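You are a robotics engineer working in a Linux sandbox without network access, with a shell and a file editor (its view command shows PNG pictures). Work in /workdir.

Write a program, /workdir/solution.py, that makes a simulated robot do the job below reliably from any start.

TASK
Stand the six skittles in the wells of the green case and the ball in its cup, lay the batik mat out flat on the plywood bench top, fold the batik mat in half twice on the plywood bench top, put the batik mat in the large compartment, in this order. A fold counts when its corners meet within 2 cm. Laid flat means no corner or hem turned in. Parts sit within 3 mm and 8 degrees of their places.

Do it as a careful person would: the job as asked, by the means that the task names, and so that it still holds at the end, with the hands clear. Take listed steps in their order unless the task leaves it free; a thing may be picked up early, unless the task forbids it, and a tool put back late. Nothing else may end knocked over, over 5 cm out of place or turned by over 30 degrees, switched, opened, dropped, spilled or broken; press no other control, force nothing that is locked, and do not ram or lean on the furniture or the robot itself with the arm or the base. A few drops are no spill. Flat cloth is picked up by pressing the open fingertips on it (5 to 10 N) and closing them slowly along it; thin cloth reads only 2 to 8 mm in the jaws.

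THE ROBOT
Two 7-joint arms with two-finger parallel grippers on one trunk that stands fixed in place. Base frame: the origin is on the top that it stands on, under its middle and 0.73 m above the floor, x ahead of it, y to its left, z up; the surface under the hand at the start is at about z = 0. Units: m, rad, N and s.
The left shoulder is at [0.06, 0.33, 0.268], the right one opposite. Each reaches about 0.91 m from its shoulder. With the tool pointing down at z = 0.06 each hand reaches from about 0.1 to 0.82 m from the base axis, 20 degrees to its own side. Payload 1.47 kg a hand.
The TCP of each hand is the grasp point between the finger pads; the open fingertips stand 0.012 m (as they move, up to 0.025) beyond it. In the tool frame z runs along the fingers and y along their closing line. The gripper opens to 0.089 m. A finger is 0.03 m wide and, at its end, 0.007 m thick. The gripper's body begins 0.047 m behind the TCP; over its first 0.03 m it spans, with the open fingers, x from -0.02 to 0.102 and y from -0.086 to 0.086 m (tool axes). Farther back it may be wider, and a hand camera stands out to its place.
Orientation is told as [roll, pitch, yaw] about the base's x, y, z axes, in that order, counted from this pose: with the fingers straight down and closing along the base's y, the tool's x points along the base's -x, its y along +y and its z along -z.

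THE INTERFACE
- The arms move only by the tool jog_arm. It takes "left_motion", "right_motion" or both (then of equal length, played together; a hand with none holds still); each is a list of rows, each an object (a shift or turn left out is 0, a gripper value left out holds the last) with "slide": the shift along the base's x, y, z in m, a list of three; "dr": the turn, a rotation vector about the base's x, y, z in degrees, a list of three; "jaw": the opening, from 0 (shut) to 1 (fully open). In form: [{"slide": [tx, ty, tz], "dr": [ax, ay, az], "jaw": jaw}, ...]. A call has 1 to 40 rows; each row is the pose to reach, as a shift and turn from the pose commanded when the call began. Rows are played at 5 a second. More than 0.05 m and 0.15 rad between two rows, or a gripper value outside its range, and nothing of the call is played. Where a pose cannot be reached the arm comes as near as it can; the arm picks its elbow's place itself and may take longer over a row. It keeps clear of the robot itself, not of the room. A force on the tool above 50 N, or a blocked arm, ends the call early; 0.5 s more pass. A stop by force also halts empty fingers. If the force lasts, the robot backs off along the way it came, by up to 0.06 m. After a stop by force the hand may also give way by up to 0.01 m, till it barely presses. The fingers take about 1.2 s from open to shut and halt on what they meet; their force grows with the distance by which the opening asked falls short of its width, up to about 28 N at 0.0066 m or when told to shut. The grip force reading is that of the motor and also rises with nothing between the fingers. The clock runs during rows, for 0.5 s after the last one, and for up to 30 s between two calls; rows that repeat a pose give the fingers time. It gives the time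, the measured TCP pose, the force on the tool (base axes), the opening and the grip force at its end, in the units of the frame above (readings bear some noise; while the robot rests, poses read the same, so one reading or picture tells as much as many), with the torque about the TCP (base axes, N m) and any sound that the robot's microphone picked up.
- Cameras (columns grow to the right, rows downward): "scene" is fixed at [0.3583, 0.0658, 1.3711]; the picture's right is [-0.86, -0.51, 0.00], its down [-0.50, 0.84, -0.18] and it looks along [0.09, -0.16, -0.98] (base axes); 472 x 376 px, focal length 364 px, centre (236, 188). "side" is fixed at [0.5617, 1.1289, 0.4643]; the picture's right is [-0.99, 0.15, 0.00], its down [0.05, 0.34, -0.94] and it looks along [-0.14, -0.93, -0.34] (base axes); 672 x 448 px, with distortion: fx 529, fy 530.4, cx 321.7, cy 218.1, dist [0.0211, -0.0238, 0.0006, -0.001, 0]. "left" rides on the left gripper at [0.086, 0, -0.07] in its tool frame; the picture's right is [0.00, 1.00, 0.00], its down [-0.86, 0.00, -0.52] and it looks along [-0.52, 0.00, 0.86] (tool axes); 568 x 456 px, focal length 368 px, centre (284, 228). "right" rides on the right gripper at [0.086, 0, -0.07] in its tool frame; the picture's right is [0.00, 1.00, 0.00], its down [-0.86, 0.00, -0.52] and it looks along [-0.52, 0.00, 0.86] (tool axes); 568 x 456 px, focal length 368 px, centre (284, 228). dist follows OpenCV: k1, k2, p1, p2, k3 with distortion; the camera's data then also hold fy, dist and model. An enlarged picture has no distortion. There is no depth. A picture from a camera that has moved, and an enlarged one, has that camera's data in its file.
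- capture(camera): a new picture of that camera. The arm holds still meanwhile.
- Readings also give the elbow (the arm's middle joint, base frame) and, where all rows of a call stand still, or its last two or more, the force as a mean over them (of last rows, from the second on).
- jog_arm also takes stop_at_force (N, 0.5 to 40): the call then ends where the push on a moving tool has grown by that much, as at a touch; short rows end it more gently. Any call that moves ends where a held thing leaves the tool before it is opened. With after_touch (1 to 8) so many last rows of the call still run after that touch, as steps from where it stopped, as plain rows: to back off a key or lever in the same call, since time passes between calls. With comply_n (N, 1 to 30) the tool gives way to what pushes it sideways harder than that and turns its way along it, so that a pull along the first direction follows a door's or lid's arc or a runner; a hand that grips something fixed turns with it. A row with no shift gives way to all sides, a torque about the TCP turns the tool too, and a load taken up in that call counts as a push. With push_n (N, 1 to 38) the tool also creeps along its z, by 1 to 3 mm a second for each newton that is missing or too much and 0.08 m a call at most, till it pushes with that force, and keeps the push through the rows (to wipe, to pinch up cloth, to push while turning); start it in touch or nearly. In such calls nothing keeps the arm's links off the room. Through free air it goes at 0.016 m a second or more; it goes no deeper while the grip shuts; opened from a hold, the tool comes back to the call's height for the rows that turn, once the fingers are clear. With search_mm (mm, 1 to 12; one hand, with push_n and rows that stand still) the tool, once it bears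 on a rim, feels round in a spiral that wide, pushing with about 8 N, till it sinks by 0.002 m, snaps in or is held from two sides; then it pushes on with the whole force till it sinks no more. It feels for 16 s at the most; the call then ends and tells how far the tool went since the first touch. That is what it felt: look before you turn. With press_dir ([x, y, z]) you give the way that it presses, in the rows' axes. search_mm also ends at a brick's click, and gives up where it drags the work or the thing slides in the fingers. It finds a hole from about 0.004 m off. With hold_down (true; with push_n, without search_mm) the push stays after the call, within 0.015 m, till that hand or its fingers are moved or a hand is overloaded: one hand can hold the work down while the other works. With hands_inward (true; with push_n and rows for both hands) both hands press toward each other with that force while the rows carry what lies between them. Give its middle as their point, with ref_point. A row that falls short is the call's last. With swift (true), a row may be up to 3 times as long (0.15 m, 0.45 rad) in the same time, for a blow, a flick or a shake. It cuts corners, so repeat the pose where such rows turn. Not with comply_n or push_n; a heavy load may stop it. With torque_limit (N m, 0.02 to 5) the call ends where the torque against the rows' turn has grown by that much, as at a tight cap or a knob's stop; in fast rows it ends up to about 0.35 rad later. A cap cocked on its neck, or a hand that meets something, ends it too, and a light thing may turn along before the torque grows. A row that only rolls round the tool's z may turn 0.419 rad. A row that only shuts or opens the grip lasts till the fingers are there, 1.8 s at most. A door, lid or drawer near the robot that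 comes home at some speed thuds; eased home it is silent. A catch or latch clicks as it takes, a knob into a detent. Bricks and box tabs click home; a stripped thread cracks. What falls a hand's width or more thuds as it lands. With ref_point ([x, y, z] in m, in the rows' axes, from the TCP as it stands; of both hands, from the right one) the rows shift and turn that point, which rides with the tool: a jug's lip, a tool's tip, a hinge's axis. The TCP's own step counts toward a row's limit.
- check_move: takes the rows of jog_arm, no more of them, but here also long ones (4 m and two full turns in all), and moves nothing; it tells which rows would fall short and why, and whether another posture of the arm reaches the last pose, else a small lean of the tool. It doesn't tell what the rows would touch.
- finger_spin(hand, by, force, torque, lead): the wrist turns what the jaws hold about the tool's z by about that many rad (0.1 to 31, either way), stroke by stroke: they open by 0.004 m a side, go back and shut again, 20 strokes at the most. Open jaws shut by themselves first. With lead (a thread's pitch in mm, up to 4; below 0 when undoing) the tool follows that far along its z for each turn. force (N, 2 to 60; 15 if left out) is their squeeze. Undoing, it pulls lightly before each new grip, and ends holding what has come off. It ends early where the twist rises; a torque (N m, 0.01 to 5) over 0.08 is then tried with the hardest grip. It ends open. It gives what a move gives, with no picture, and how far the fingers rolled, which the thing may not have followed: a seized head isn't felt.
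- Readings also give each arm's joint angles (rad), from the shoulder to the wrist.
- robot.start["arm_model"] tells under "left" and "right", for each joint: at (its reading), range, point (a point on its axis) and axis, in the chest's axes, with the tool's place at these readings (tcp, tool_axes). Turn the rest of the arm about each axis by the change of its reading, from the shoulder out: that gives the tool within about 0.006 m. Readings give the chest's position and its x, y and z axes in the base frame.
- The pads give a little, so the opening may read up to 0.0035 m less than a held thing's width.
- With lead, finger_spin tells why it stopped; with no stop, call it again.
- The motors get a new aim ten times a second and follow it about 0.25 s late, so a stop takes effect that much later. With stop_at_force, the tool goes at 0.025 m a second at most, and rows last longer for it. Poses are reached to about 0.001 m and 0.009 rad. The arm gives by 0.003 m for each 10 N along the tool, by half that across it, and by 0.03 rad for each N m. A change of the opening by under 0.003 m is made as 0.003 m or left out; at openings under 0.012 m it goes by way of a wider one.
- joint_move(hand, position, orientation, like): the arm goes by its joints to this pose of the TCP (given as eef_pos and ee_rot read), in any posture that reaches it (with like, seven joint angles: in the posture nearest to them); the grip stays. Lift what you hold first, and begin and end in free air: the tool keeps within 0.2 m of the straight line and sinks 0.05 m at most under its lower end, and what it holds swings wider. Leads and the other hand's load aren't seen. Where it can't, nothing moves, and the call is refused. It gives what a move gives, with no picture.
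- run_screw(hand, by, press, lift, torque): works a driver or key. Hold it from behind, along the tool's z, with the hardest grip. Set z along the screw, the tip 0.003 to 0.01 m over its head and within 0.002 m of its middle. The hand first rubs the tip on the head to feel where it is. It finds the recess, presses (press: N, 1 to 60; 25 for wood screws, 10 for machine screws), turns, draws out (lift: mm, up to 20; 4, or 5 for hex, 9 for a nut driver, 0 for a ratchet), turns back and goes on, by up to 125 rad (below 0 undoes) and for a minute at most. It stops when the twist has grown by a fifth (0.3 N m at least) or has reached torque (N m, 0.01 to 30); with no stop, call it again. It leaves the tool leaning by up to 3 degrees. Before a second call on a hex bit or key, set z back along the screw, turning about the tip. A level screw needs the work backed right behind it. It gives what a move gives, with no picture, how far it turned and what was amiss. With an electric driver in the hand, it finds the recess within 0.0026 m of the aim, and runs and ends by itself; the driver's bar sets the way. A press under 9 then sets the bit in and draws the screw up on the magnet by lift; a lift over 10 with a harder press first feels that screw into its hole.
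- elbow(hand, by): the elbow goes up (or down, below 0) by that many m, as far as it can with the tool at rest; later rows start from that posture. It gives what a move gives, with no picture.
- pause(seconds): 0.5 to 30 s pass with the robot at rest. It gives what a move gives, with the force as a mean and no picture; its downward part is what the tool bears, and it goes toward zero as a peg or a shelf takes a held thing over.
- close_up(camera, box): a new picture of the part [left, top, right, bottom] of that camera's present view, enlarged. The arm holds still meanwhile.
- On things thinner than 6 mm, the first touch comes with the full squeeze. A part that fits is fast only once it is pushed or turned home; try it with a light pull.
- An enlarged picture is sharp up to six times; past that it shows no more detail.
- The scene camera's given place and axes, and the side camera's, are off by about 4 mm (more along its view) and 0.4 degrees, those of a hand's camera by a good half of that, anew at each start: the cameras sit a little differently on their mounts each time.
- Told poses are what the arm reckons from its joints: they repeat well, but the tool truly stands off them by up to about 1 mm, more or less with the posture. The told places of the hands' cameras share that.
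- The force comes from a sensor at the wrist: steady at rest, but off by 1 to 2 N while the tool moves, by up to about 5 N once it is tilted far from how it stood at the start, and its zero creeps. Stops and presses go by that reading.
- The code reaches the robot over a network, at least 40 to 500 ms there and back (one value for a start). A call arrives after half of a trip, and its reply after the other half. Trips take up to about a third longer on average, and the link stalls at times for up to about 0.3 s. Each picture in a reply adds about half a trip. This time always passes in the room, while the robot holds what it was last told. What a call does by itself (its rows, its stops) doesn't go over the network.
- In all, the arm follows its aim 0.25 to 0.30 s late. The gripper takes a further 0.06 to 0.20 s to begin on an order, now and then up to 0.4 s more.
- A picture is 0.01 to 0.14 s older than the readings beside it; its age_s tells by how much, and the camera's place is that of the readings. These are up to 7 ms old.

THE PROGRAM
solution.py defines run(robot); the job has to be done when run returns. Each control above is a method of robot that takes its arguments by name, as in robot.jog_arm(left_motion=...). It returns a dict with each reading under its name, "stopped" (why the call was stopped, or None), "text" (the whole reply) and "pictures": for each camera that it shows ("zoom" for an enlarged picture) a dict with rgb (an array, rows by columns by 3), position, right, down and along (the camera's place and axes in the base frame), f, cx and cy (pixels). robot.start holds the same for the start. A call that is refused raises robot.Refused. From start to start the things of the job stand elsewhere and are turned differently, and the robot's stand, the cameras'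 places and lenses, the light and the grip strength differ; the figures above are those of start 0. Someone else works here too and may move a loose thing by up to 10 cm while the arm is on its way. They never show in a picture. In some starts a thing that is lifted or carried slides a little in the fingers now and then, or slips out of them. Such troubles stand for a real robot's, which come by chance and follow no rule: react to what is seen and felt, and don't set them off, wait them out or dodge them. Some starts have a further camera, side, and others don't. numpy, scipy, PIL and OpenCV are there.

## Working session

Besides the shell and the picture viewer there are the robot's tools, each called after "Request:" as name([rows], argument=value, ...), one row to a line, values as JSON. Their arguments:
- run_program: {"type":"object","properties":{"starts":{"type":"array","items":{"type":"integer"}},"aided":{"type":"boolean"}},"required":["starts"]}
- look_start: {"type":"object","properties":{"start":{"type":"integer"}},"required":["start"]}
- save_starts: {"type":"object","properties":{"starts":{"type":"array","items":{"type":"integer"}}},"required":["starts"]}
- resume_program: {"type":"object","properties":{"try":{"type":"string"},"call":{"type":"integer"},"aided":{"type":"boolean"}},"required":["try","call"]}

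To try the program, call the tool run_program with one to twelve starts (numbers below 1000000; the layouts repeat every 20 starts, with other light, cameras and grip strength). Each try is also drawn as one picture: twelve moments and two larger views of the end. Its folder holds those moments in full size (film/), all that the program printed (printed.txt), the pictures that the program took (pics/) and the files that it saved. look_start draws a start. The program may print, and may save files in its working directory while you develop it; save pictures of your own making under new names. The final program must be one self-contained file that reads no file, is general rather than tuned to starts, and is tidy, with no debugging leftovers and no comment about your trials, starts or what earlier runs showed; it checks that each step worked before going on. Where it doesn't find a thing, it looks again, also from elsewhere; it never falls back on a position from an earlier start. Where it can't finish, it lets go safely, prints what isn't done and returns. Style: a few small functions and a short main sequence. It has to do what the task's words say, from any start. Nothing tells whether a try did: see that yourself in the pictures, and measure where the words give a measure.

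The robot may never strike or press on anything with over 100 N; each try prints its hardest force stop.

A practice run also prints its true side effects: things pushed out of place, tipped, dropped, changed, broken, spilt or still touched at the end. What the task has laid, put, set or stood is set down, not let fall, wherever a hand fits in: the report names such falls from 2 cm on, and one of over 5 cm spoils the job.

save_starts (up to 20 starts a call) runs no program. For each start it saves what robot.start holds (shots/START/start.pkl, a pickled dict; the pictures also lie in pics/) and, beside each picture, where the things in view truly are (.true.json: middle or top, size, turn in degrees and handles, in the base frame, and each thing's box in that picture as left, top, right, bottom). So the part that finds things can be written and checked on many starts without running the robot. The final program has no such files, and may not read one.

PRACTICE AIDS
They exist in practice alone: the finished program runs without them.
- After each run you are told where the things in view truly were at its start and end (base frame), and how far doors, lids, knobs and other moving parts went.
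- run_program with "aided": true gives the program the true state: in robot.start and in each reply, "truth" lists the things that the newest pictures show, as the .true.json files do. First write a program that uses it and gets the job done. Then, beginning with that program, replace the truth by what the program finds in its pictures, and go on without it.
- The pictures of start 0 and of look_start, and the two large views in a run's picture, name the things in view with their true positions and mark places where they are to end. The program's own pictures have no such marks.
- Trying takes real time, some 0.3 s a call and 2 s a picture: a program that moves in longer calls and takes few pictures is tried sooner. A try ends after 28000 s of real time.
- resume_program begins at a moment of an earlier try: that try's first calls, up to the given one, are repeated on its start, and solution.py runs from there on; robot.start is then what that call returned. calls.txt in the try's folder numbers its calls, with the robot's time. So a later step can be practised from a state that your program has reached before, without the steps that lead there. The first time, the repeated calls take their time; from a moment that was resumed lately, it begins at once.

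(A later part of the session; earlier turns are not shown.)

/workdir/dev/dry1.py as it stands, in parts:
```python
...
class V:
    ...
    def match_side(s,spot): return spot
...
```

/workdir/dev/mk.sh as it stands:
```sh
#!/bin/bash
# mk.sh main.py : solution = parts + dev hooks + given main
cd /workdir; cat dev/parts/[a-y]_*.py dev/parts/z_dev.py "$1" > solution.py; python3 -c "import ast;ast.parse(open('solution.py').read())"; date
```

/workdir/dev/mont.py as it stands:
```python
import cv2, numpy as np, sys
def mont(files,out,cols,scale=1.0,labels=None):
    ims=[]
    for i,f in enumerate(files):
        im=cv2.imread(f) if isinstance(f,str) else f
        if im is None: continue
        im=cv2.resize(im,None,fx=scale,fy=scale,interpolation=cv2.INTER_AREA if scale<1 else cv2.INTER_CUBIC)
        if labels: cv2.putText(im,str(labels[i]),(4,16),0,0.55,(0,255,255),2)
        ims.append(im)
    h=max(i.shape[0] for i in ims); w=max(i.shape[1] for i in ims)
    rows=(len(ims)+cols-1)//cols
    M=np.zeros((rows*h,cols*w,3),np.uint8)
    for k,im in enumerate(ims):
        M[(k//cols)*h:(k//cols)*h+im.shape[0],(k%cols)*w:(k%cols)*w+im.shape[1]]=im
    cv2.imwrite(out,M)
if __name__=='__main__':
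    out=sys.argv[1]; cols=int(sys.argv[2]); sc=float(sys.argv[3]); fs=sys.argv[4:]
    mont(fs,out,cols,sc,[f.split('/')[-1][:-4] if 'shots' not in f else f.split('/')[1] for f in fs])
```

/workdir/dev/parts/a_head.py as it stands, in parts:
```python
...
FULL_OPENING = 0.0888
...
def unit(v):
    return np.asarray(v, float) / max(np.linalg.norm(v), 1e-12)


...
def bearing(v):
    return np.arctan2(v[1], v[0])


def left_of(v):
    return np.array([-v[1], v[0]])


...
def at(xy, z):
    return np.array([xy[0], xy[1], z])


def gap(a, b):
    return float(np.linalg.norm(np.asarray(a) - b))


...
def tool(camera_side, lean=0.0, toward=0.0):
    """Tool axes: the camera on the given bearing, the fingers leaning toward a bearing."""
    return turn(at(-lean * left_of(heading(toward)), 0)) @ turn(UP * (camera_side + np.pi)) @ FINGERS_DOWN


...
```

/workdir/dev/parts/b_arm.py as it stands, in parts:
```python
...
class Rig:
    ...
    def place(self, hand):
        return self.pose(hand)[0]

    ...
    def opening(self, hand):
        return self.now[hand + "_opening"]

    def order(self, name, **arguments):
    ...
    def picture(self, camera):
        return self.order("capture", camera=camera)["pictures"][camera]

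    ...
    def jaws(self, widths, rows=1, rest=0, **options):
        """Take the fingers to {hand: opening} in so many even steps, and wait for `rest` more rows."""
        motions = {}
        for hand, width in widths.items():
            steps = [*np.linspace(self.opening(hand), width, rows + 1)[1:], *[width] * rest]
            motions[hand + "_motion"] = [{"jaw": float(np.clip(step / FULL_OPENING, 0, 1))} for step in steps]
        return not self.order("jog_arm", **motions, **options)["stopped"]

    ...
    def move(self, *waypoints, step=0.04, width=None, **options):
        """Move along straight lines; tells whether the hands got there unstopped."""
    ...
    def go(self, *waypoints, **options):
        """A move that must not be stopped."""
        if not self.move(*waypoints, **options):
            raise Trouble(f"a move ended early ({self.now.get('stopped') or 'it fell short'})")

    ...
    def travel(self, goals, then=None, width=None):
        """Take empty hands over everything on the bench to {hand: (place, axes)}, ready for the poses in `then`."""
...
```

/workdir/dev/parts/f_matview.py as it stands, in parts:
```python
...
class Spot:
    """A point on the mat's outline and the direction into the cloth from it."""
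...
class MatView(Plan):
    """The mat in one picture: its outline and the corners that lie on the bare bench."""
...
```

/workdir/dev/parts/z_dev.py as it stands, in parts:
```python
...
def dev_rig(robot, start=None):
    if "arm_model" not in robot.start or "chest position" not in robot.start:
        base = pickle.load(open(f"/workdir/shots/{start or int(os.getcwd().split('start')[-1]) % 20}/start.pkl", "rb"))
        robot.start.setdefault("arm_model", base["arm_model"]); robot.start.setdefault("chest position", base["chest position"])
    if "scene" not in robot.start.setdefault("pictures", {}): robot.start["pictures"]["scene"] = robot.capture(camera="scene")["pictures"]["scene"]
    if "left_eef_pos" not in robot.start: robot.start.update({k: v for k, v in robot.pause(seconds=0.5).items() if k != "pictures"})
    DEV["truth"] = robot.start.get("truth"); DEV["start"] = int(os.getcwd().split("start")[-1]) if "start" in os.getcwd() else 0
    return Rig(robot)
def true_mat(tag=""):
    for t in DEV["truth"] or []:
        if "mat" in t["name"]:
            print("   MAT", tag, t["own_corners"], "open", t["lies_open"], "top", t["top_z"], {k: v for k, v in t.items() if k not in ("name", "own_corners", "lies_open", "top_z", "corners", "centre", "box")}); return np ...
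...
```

View /workdir/dev/m1.png

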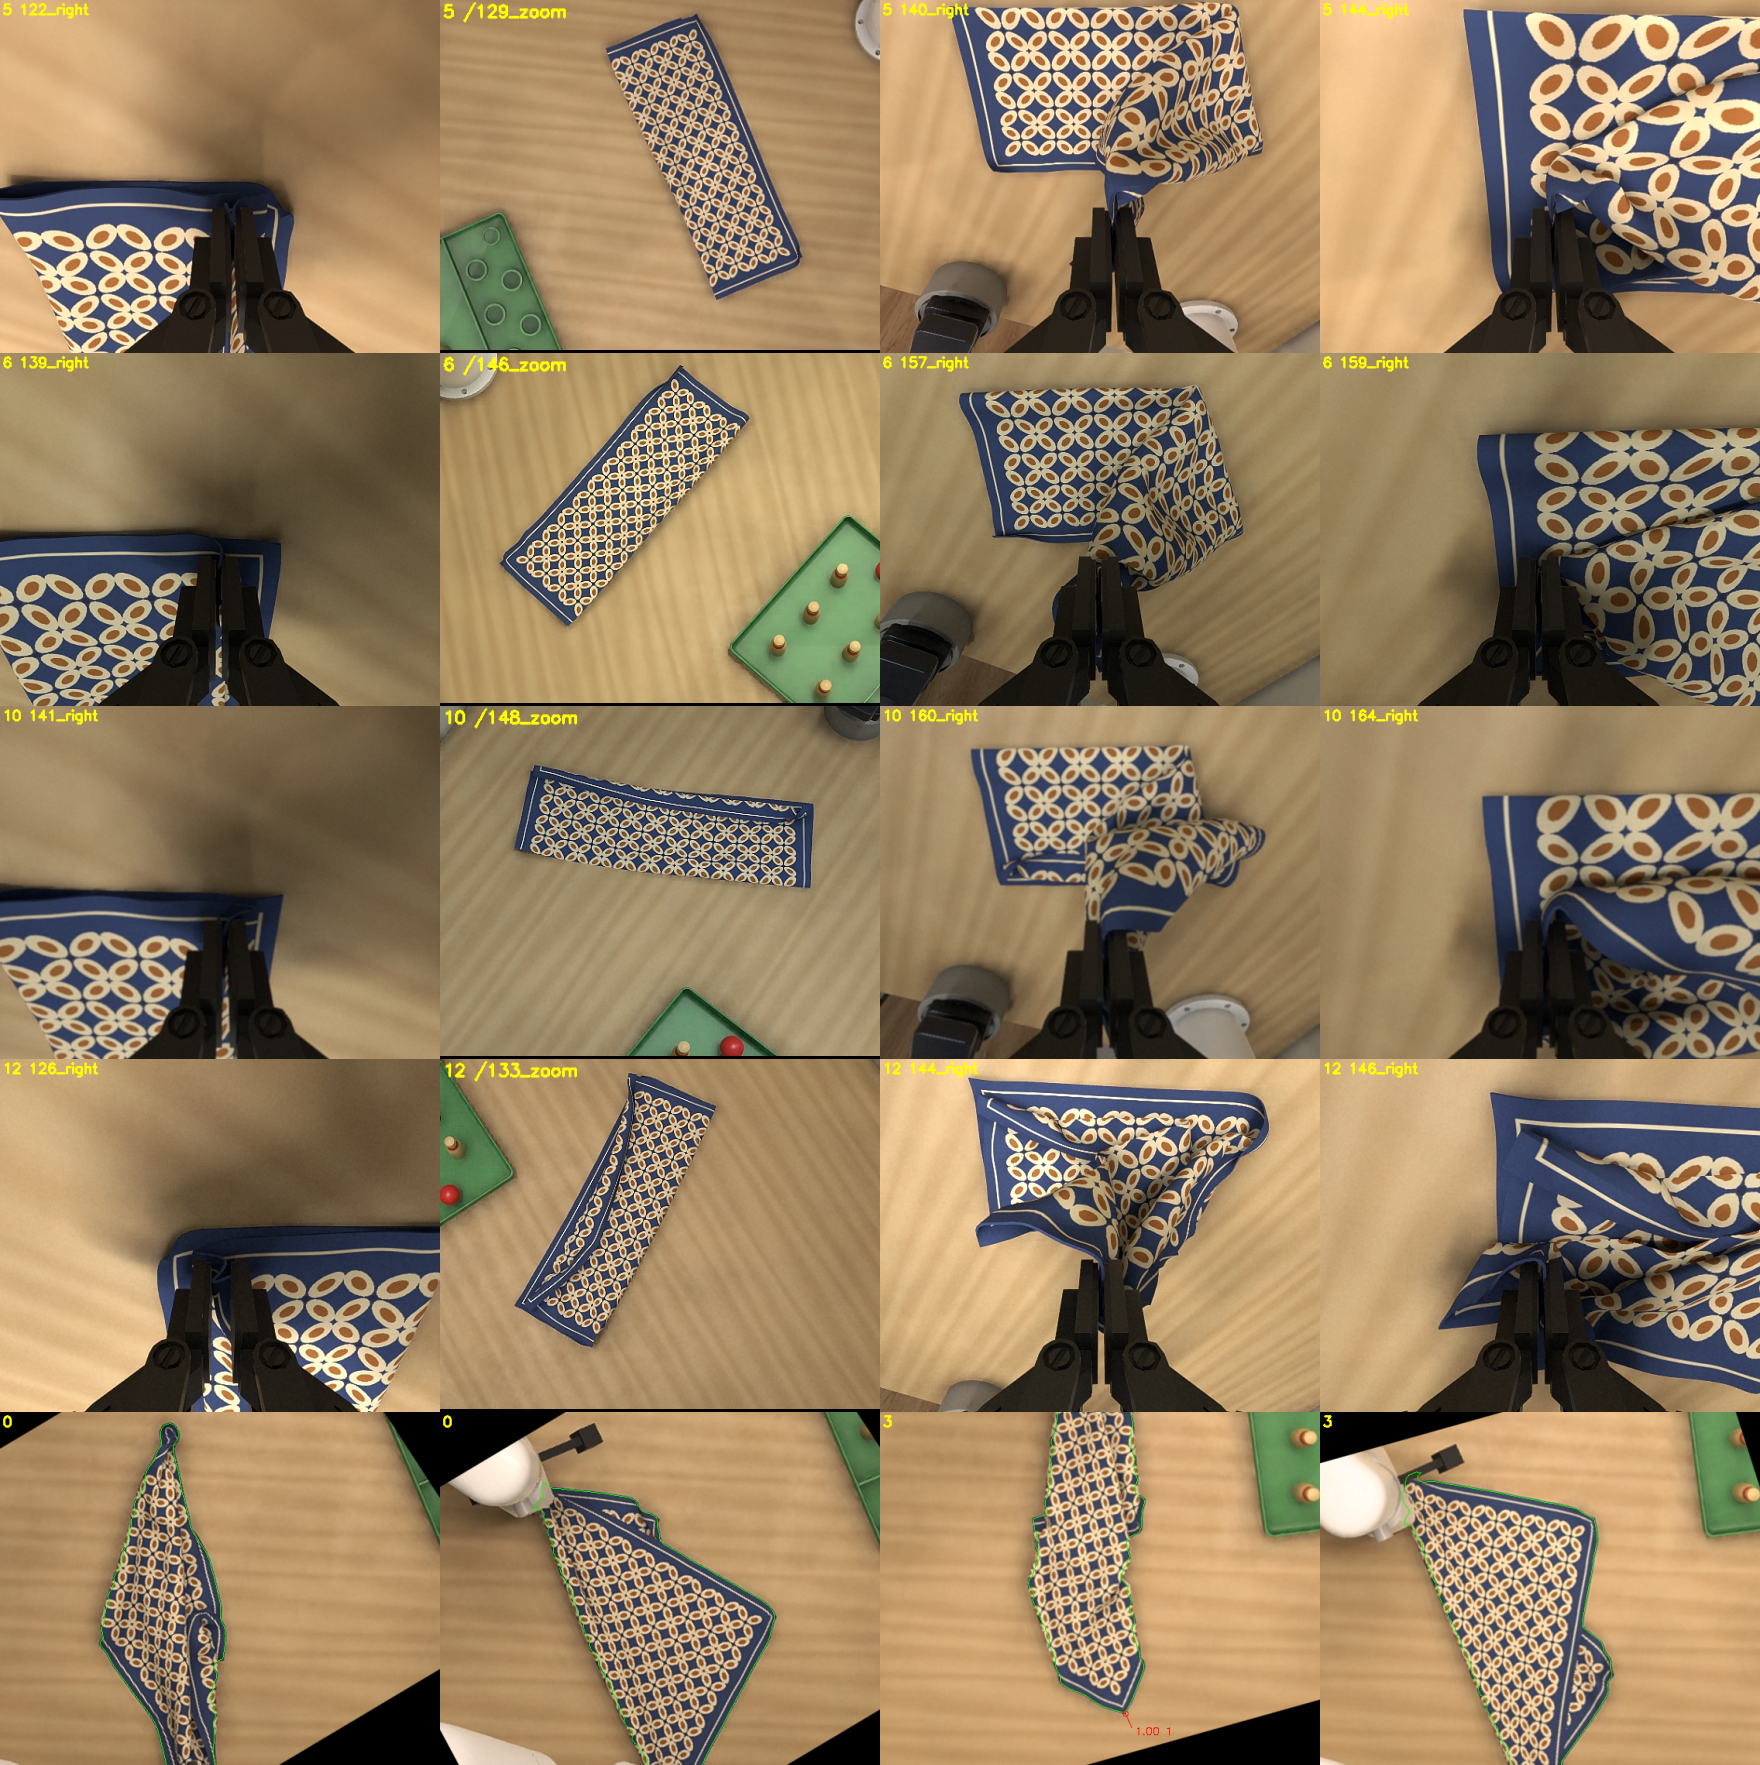

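```bash
cd /workdir && grep -E "^#3[0-9] |^#4[6-9] |^#5[01] " runs/016_start11/log.txt | grep jog | sed -e 's/0\.\([0-9]\)/.\1/g; s/, /,/g' | cut -c1-90; cat > dev/main_x6.py <<'E'
def trial(rig, spots, cam, tilt, d, gapo, f=7, lift=0.03, zoomh=None):
    w = d + gapo
    ax = lambda h: tool(bearing(spots[h].inward) + cam * np.pi / 2, np.radians(tilt), bearing(spots[h].inward))
    rig.travel({h: (at(s.tip, 0.1), ax(h)) for h, s in spots.items()}, width=w) if any(gap(rig.place(h)[:2], s.tip) > 0.1 for h, s in spots.items()) else rig.go({h: (at(s.tip, 0.1), ax(h)) for h, s in spots.items()}, width=w)
    for h in spots: spots[h] = MatView(rig.picture(h), spots[h].tip, 0.1).match_side(spots[h])
    P = lambda z, k=0: {h: (at(s.tip + (d - w / 2 + k - 0.024 * np.sin(np.radians(tilt))) * s.inward, z), ax(h)) for h, s in spots.items()}
    rig.go(P(0.055), P(0.029), step=0.025)
    rig.jaws(dict.fromkeys(spots, w), rest=2, push_n=f); t = rig.now["clock"]
    mom = [round(float(np.array(rig.now[h + "_moment"])[:2] @ left_of(s.inward) / max(rig.now[h + "_ft_force"][2], 1) * -1000)) for h, s in spots.items()]
    rows = [{"jaw": x / FULL_OPENING} for x in [*np.arange(w - 0.005, 0.0125, -0.005), 0, 0]]
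    r = rig.order("jog_arm", **{h + "_motion": rows for h in spots}, push_n=f); t = rig.now["clock"] - t; o1 = [rig.opening(h) for h in spots]
    rig.move(P(0.03 + lift, lift))
    print("RES", (tilt, d, gapo, f), "lever", mom, bool(r["stopped"]), round(t, 1), o1, [rig.opening(h) for h in spots]); true_mat()
    for h in spots: rig.order("close_up", camera=h, box=[134, 150, 434, 391])
    rig.move(P(0.035)); rig.jaws(dict.fromkeys(spots, w + 0.005)); rig.move(P(0.1))
def work(robot):
    rig = dev_rig(robot)
    for a, b, way in (((0.392, -0.313), (0.2, 0.052), -1), ((0.642, -0.183), (0.462, 0.187), 1)):
        a, b = np.array(a), np.array(b); along = unit(b - a); inward = way * left_of(along)
        for s in (0.05, 0.085, 0.12) if way < 0 else (0.07, 0.11):
            trial(rig, {"right": Spot(a + s * along, inward), "left": Spot(a + (s + 0.245) * along, inward)}, way, 5, 0.02, 0.005)
E
dev/mk.sh dev/main_x6.py
```

```text
#30 t34.2 jog_a R [ .573 -.206  .028] r[   0    0 -154] F[.0,.2,-.4] o42.9 c.18 s.7
#31 t341.6 jog_a R [ .574 -.205  .025] r[   0    0 -154] F[-2.1,.1,8.2] o43.2 c.18 s.7
#32 t35.9 jog_a R [ .575 -.204  .027] r[   0    1 -154] F[.2,1.4,6.6] o6.5 c.18 s.7
#33 t352.1 jog_a R [ .573 -.205  .041] r[   0    0 -154] F[-.1,.1,-.5] o6.5 c.18 s.7
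#34 t355.9 jog_a R [.45  .036 .176] r[   0    0 -153] F[.0,.1,-.6] o6.5 c.06 s.7
#36 t359.2 jog_a R [.408 .118 .032] r[   0    0 -153] F[.4,.0,.5] o5.9 c.03 s.8
#38 t361.0 jog_a R [.409 .118 .033] r[   0    0 -153] F[.2,.0,-.3] o2.0 c.03 s.8
#39 t362.8 jog_a R [.391 .153 .037] r[   0    0 -153] F[.0,.1,-.1] o2.0 c.03 s.8
#47 t375.4 jog_a L [.465 .006 .028] r[   0    0 -153] F[-.9,.4,.0] o48.9 c.23 s.0
#48 t376.8 jog_a L [.466 .006 .026] r[   0    0 -153] F[-2.8,1.5,8.7] o49.7 c.23 s.0
#49 t381.4 jog_a L [.467 .005 .028] r[   1    0 -153] F[-.7,-.6,7.0] o11.9 c.23 s.0
#50 t382.4 jog_a L [.465 .007 .04 ] r[   0    0 -153] F[-.7,.7,.2] o1.8 c.23 s.0
#51 t385.2 jog_a L [.4   .135 .321] r[   0    0 -153] F[-.9,.4,-.3] o8.4 c.23 s.0
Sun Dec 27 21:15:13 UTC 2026
```

Request:
resume_program(try="015_start11", call=145, aided=true)

```text
start 11: the program ran to its end; ended at 405 s after 70 calls; force stops 0; side effects: none; picture: runs/018_start11/film.png
truly, at the start (base frame, m): green game case middle [0.716, 0.14, 0.012], turned 112.0 degrees; red ball middle [0.631, 0.219, 0.02], turned 112.0 degrees; wooden skittle middle [0.745, 0.055, 0.041], turned 112.0 degrees; wooden skittle middle [0.715, 0.116, 0.041], turned 112.0 degrees; wooden skittle middle [0.694, 0.181, 0.041], turned 112.0 degrees; wooden skittle middle [0.659, 0.026, 0.041], turned 112.0 degrees; wooden skittle middle [0.639, 0.091, 0.041], turned 112.0 degrees; wooden skittle middle [0.609, 0.152, 0.041], turned 112.0 degrees; batik mat middle [0.422, 0.143, 0.022], its own corners [[0.476, 0.079, 0.001], [0.336, 0.08, 0.002], [0.38, 0.086, 0.047], [0.533, 0.174, 0.022]], 20% lying open; plywood bench top top [0.546, -0.058, 0.0], turned -180.0 degrees; large compartment top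 [0.671, 0.122, 0.004], turned 112.0 degrees
truly, at the end (base frame, m): green game case middle [0.716, 0.14, 0.012], turned 112.0 degrees; red ball middle [0.631, 0.219, 0.02], turned 112.0 degrees; wooden skittle middle [0.745, 0.055, 0.041], turned 112.0 degrees; wooden skittle middle [0.715, 0.116, 0.041], turned 112.0 degrees; wooden skittle middle [0.694, 0.181, 0.041], turned 112.0 degrees; wooden skittle middle [0.659, 0.026, 0.041], turned 112.0 degrees; wooden skittle middle [0.639, 0.091, 0.041], turned 112.0 degrees; wooden skittle middle [0.609, 0.152, 0.041], turned 112.0 degrees; batik mat middle [0.429, -0.053, 0.002], its own corners [[0.649, -0.172, 0.005], [0.475, 0.192, 0.002], [0.209, 0.066, 0.001], [0.39, -0.302, 0.011]], 98% lying open; plywood bench top top [0.546, -0.058, 0.0], turned -180.0 degrees; large compartment top [0.671, 0.122, 0.004], turned 112.0 degrees; teal t-shirt middle [0.895, -0.201, 0.032], its own corners (two of the hem, then the upper outer ends) [[0.891, -0.122, 0.001], [0.899, -0.194, 0.001], [0.797, -0.25, 0.001], [0.972, -0.146, 0.001]], the middle of its top edge [0.873, -0.285, 0.005], 20% lying open
None
```

```bash
cd /workdir && R=$(ls -d runs/* | tail -1); grep -E "RES|Trouble|Error" $R/log.txt | sed -e 's/0\.\([0-9]\)/.\1/g; s/, /,/g' | cut -c1-200; python3 dev/mont.py dev/m1.png 5 0.6 $(ls $R/pics/*zoom.png | tail -10)
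```

```text
RES (5,.02,.005,7) lever [-29,-11] False 7.0 [.0032,.0003] [.0019,.0]
RES (5,.02,.005,7) lever [-29,-15] False 6.8 [.0024,.0032] [.0016,.0]
RES (5,.02,.005,7) lever [-30,-12] False 3.4 [.0,.0] [.0,.0]
RES (5,.02,.005,7) lever [-6,-29] False 7.9 [.0,.0024] [.0,.0024]
RES (5,.02,.005,7) lever [-4,-32] False 7.2 [.0011,.0024] [.0,.0016]
```

View /workdir/dev/m1.png

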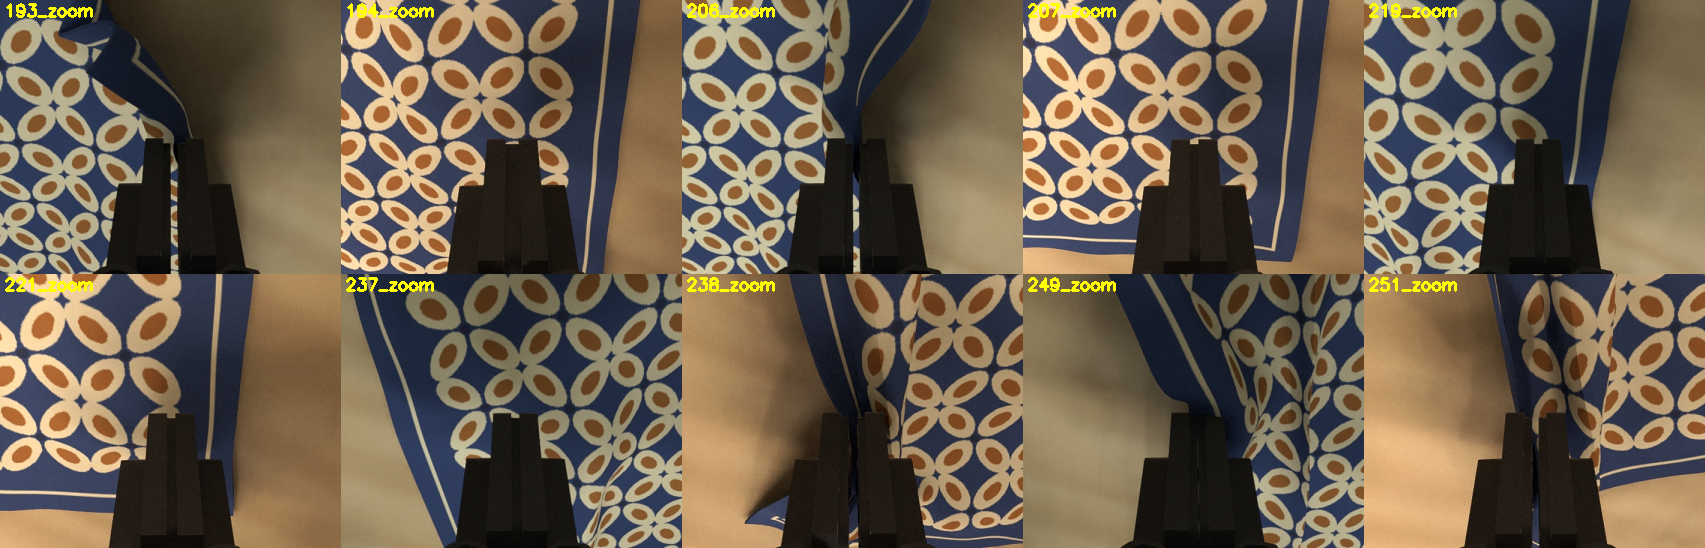

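```bash
cd /workdir/dev; wc -l parts/*; cat parts/a_head.py parts/b_arm.py
```

```text
   71 parts/a_head.py
  253 parts/b_arm.py
   65 parts/c_view.py
   53 parts/d_bench.py
  150 parts/f_matview.py
  267 parts/g_cloth.py
   74 parts/h_fold.py
   54 parts/z_dev.py
  987 total
import cv2
import numpy as np
from scipy import ndimage, optimize
from scipy.spatial.transform import Rotation

HANDS = ("left", "right")
UP = np.array([0.0, 0.0, 1.0])
FINGERS_DOWN = np.diag([-1.0, 1.0, -1.0])
FULL_OPENING = 0.0888
WALL_Y = -0.465                       # the right arm stays on this side of the wall
POLE = np.array([-0.1, 0.0])          # the pole between the arms, at the height of the elbows
SAFE_Z = 0.19                         # a TCP at this height passes over everything on the bench
PARKING = {"left": (0.38, 0.48, 0.48), "right": (0.5, -0.35, 0.64)}


class Trouble(Exception):
    """A step did not work out."""


# ---------------------------------------------------------------- geometry

def unit(v):
    return np.asarray(v, float) / max(np.linalg.norm(v), 1e-12)


def heading(angle):
    return np.array([np.cos(angle), np.sin(angle)])


def bearing(v):
    return np.arctan2(v[1], v[0])


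def left_of(v):
    return np.array([-v[1], v[0]])


def wrap(angle):
    return (angle + np.pi) % (2 * np.pi) - np.pi


def at(xy, z):
    return np.array([xy[0], xy[1], z])


def gap(a, b):
    return float(np.linalg.norm(np.asarray(a) - b))


def turn(vector):
    return cv2.Rodrigues(np.asarray(vector, float))[0]


def turn_between(a, b):
    return Rotation.from_matrix(b @ a.T).as_rotvec()


def tool(camera_side, lean=0.0, toward=0.0):
    """Tool axes: the camera on the given bearing, the fingers leaning toward a bearing."""
    return turn(at(-lean * left_of(heading(toward)), 0)) @ turn(UP * (camera_side + np.pi)) @ FINGERS_DOWN


def between(a, b, step, twist=0.13):
    """How many rows it takes from pose a to pose b."""
    return max(1, int(np.ceil(max(gap(a[0], b[0]) / step, np.linalg.norm(turn_between(a[1], b[1])) / twist))))


def line(a, b, rows):
    spin = turn_between(a[1], b[1])
    return [(a[0] + (b[0] - a[0]) * t, turn(spin * t) @ a[1]) for t in np.arange(1, rows + 1) / rows]



# ---------------------------------------------------------------- the arms

class Arm:
    """Kinematics of one arm, to foresee its posture along a move."""

    def __init__(self, start, hand):
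        model, chest = start["arm_model"][hand], np.array(start["chest position"])
        self.zero, self.range = np.array(model["at"]), np.array(model["range"])
        self.points, self.axes = model["point"] + chest, np.array([unit(a) for a in model["axis"]])
        self.tcp, self.tool_axes = model["tcp"] + chest, np.array(model["tool_axes"]).T
        self.shoulder = self.points[0]
        self.swivels = (0.65, 0.85, 0.45, 1.05, 0.25) if hand == "right" else (0.0, 0.3, -0.3)

    def outward(self, p):
        return bearing(p[:2] - self.shoulder[:2])

    def twist(self, p, camera_side):
        """How far the wrist is turned from the middle of its range with the camera on this bearing."""
        return wrap(camera_side - self.outward(p) + self.swivels[0])

    def radius(self, p):
        return np.linalg.norm(np.asarray(p)[..., :2] - self.shoulder[:2], axis=-1)

    def leaning(self, place, axes):
        """A pose with the tool leaning outward as far as the arm needs to reach it."""
        for lean in np.radians(np.arange(0, 61, 3)):
            leant = turn(at(-lean * left_of(heading(self.outward(place))), 0)) @ axes
            if gap(place - 0.25 * leant[:, 2], self.shoulder) < 0.705:
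                break
        return place, leant

    def forward(self, q):
        rot, shift, points, axes = np.eye(3), np.zeros(3), np.zeros((7, 3)), np.zeros((7, 3))
        for i in range(7):
            points[i], axes[i] = rot @ self.points[i] + shift, rot @ self.axes[i]
            step = turn(axes[i] * (q[i] - self.zero[i]))
            rot, shift = step @ rot, step @ (shift - points[i]) + points[i]
        return rot @ self.tcp + shift, rot @ self.tool_axes, points, axes

    def solve(self, q, pose, swivel=None):
        """The joint angles nearest to q for a pose, with the elbow swung left by swivel; or None."""
        q = np.array(q, float)
        for _ in range(40):
            p, rot, points, axes = self.forward(q)
            error = np.r_[pose[0] - p, turn_between(rot, pose[1])]
            jacobian = np.vstack([np.cross(axes, p - points).T, axes.T])
            if swivel is not None:
                reach, upper = unit(points[4] - points[0]), points[3] - points[0]
                side = unit(np.cross(UP, reach))
                error = np.r_[error, np.linalg.norm(np.cross(reach, upper)) * np.sin(swivel) - side @ upper]
                jacobian = np.vstack([jacobian, np.r_[np.cross(axes[:3], points[3] - points[:3]) @ side, np.zeros(4)]])
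            if np.abs(error[:6]).max() < 3e-4 and np.abs(error).max() < 3e-3:
                return q
            change = jacobian.T @ np.linalg.solve(jacobian @ jacobian.T + 1e-4 * np.eye(len(error)), error)
            q += change * min(1.0, 0.4 / np.abs(change).max())
        return None

    def swivel(self, q):
        """How far the elbow is swung to the left of its highest place."""
        points = self.forward(q)[2]
        reach, upper = unit(points[4] - points[0]), points[3] - points[0]
        side = unit(np.cross(UP, reach))
        return np.arctan2(side @ upper, np.cross(reach, side) @ upper)

    def tucked(self, q):
        """The posture with the right elbow swung back from the wall if it has drifted toward it, else q itself."""
        if self.swivels[0] and self.swivel(q) < 0.35:
            better = self.solve(q, self.forward(q)[:2], 0.7)
            if self.sound(better):
                return better
        return q

    def clearance(self, q):
        """How far the arm's links stay from the wall, the pole and the things on the bench."""
        _, _, points, axes = self.forward(q)
        knuckle = points[4] + axes[4] * ((points[3] - points[4]) @ axes[4])
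        widest = min(min(points[3, 1], knuckle[1]) - 0.07 * axes[3, 1], points[4, 1] - 0.05 * axes[5, 1]) - 0.055
        return min(widest - WALL_Y, points[3, 2] - 0.2, gap(points[3, :2], POLE) - 0.14)

    def sound(self, q, margin=0.0):
        if q is None or q[3] < 0.6 or min((q - self.range[:, 0]).min(), (self.range[:, 1] - q).min()) < 0.08:
            return False
        return self.clearance(q) > margin

    def follow(self, q, poses, margin=0.0):
        """The posture after the arm has followed these poses from q, or None if it can't."""
        for pose in poses:
            q = self.solve(self.tucked(q), pose)
            if not self.sound(q, margin):
                return None
        return q

    def rows_till_tuck(self, q, poses):
        """How many of these poses the arm can follow before its elbow needs seeing to."""
        for rows, pose in enumerate(poses, 1):
            q = self.solve(q, pose)
            if q is None or self.swivels[0] and self.swivel(q) < 0.35:
                return rows
        return len(poses)

    def postures(self, pose, now):
        """Sound elbow-up postures for a pose, the preferred ones first."""
        wrist = pose[0] - 0.25 * pose[1][:, 2]
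        if gap(wrist, self.shoulder) > 0.73:
            return
        seed = np.array([np.sign(self.axes[0, 2]) * self.outward(wrist), 0.1, 0, 1.8, 0, 1.25, 0])
        _, rot, _, axes = self.forward(seed)
        seed[6] = np.arctan2(np.cross(rot[:, 0], pose[1][:, 0]) @ axes[6], rot[:, 0] @ pose[1][:, 0])
        for swivel in self.swivels:
            q = self.solve(seed, pose, swivel)
            if q is not None:
                twins = [np.r_[wrap(t[:3]), t[3:6], wrap(t[6])] for t in (q, np.r_[q[0] + np.pi, -q[1], q[2] + np.pi, q[3:]])]
                yield from sorted(filter(self.sound, twins), key=lambda t: gap(t, now))

    def posture(self, pose, now, then=()):
        """A posture for a pose that is safely reached from `now` and lets the poses in `then` follow, or None."""
        least = min(self.clearance(now), 0) - 0.002
        safe = [q for q in self.postures(pose, now)
                if all(self.clearance(now + t * (q - now)) > least for t in np.linspace(0, 1, 12))]
        return next((q for margin in (0.02, 0) for q in safe if self.follow(q, then, margin) is not None), None)


class Rig:
    """The robot: its latest readings, checked moves and pictures."""

    def __init__(self, robot):
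        self.robot, self.now = robot, robot.start
        self.arms = {hand: Arm(robot.start, hand) for hand in HANDS}
        self.scene = robot.start["pictures"]["scene"]

    def pose(self, hand):
        return (np.array(self.now[hand + "_eef_pos"]),
                Rotation.from_euler("xyz", self.now[hand + "_ee_rot"]).as_matrix() @ FINGERS_DOWN)

    def place(self, hand):
        return self.pose(hand)[0]

    def joints(self, hand):
        return np.array(self.now[hand + "_joint angles"])

    def opening(self, hand):
        return self.now[hand + "_opening"]

    def order(self, name, **arguments):
        try:
            reply = getattr(self.robot, name)(**arguments)
        except self.robot.Refused as refusal:
            raise Trouble(f"{name} was refused: {refusal}")
        if "left_eef_pos" in reply:
            self.now = reply
        return reply

    def picture(self, camera):
        return self.order("capture", camera=camera)["pictures"][camera]

    def close_up(self, place, radius):
        """An enlarged scene picture of a round patch of the bench."""
        size = np.array(self.scene["rgb"].shape[1::-1])
        rim = project(self.scene, [at(place + radius * heading(a), 0) for a in np.arange(0, 6.28, 0.5)])
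        half = size / 2 * min(1.0, (np.ptp(rim, axis=0) / size).max())
        middle = np.clip((rim.min(0) + rim.max(0)) / 2, half, size - half)
        box = np.r_[middle - half, middle + half].round().astype(int).tolist()
        return self.order("close_up", camera="scene", box=box)["pictures"]["zoom"]

    def jaws(self, widths, rows=1, rest=0, **options):
        """Take the fingers to {hand: opening} in so many even steps, and wait for `rest` more rows."""
        motions = {}
        for hand, width in widths.items():
            steps = [*np.linspace(self.opening(hand), width, rows + 1)[1:], *[width] * rest]
            motions[hand + "_motion"] = [{"jaw": float(np.clip(step / FULL_OPENING, 0, 1))} for step in steps]
        return not self.order("jog_arm", **motions, **options)["stopped"]

    def tuck(self, hand):
        """Swing an elbow that has drifted toward the wall back, with the tool at rest."""
        arm, q = self.arms[hand], self.joints(hand)
        drop = arm.forward(q)[2][3, 2] - arm.forward(arm.tucked(q))[2][3, 2]
        if drop > 0.01 and arm.swivel(q) > 0.08:
            self.order("elbow", hand=hand, by=-float(drop))

    def swing(self, hand, pose, then=()):
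        """Go by the joints through free air, into a posture that suits the poses that come next."""
        q = self.arms[hand].posture(pose, self.joints(hand), then)
        if q is None:
            raise Trouble(f"the {hand} hand can't reach {np.round(pose[0], 2)}")
        angles = Rotation.from_matrix(pose[1] @ FINGERS_DOWN).as_euler("xyz")
        self.order("joint_move", hand=hand, position=pose[0].tolist(), orientation=angles.tolist(), like=q.tolist())
        if gap(self.place(hand), pose[0]) > 0.01:
            raise Trouble(f"the {hand} hand was held up on its way")

    def paths(self, waypoints, step):
        """One pose a row for each hand, along straight lines through waypoints {hand: (place, axes)}."""
        here = {hand: self.pose(hand) for hand in HANDS if any(hand in w for w in waypoints)}
        paths = {hand: [] for hand in here}
        for waypoint in waypoints:
            goal = {hand: tuple(old if new is None else np.array(new, float)
                                for old, new in zip(here[hand], waypoint.get(hand, (None, None)))) for hand in here}
            rows = max(between(here[hand], goal[hand], step) for hand in here)
            for hand in here:
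                paths[hand] += line(here[hand], goal[hand], rows)
            here = goal
        return paths

    def move(self, *waypoints, step=0.04, width=None, **options):
        """Move along straight lines; tells whether the hands got there unstopped."""
        paths = self.paths(waypoints, step)
        for hand, path in paths.items():
            low = self.place(hand)[2] < 0.09
            if self.arms[hand].follow(self.joints(hand), path, -0.01 * low) is None:
                if low:
                    raise Trouble(f"the {hand} arm can't follow its path")
                self.swing(hand, self.pose(hand), path)
        while any(paths.values()):
            for hand in paths:
                self.tuck(hand)
            rows = min(self.arms[hand].rows_till_tuck(self.joints(hand), path[:40]) for hand, path in paths.items())
            motions = {}
            for hand, path in paths.items():
                place, axes = self.pose(hand)
                motions[hand + "_motion"] = [
                    {"slide": (p - place).tolist(), "dr": np.degrees(turn_between(axes, rot)).tolist(),
                     **({} if width is None else {"jaw": min(1.0, width / FULL_OPENING)})} for p, rot in path[:rows]]
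            reply = self.order("jog_arm", **motions, **options)
            if reply["stopped"] or any(gap(self.place(hand), path[rows - 1][0]) > 0.008 for hand, path in paths.items()):
                return False
            paths = {hand: path[rows:] for hand, path in paths.items()}
        return True

    def go(self, *waypoints, **options):
        """A move that must not be stopped."""
        if not self.move(*waypoints, **options):
            raise Trouble(f"a move ended early ({self.now.get('stopped') or 'it fell short'})")

    def rise(self, hands, z):
        low = {hand: self.arms[hand].leaning(at(self.place(hand), z), self.pose(hand)[1])
               for hand in hands if self.place(hand)[2] < z - 0.01}
        if low:
            self.go(low)

    def travel(self, goals, then=None, width=None):
        """Take empty hands over everything on the bench to {hand: (place, axes)}, ready for the poses in `then`."""
        self.rise(goals, SAFE_Z)
        for hand, (place, axes) in goals.items():
            over = (at(place, max(place[2], SAFE_Z)), axes)
            self.swing(hand, over, [(place, axes), *(then or {}).get(hand, [])])
        if width is not None or any(place[2] < SAFE_Z for place, _ in goals.values()):
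            self.go(goals, width=width)

    def park(self, *hands):
        """Hold the hands high and to the sides, out of the scene camera's way."""
        goals = {hand: (np.array(PARKING[hand]), tool(0.0, 1.1)) for hand in hands}
        self.travel({hand: goal for hand, goal in goals.items() if gap(self.place(hand), goal[0]) > 0.02})
```

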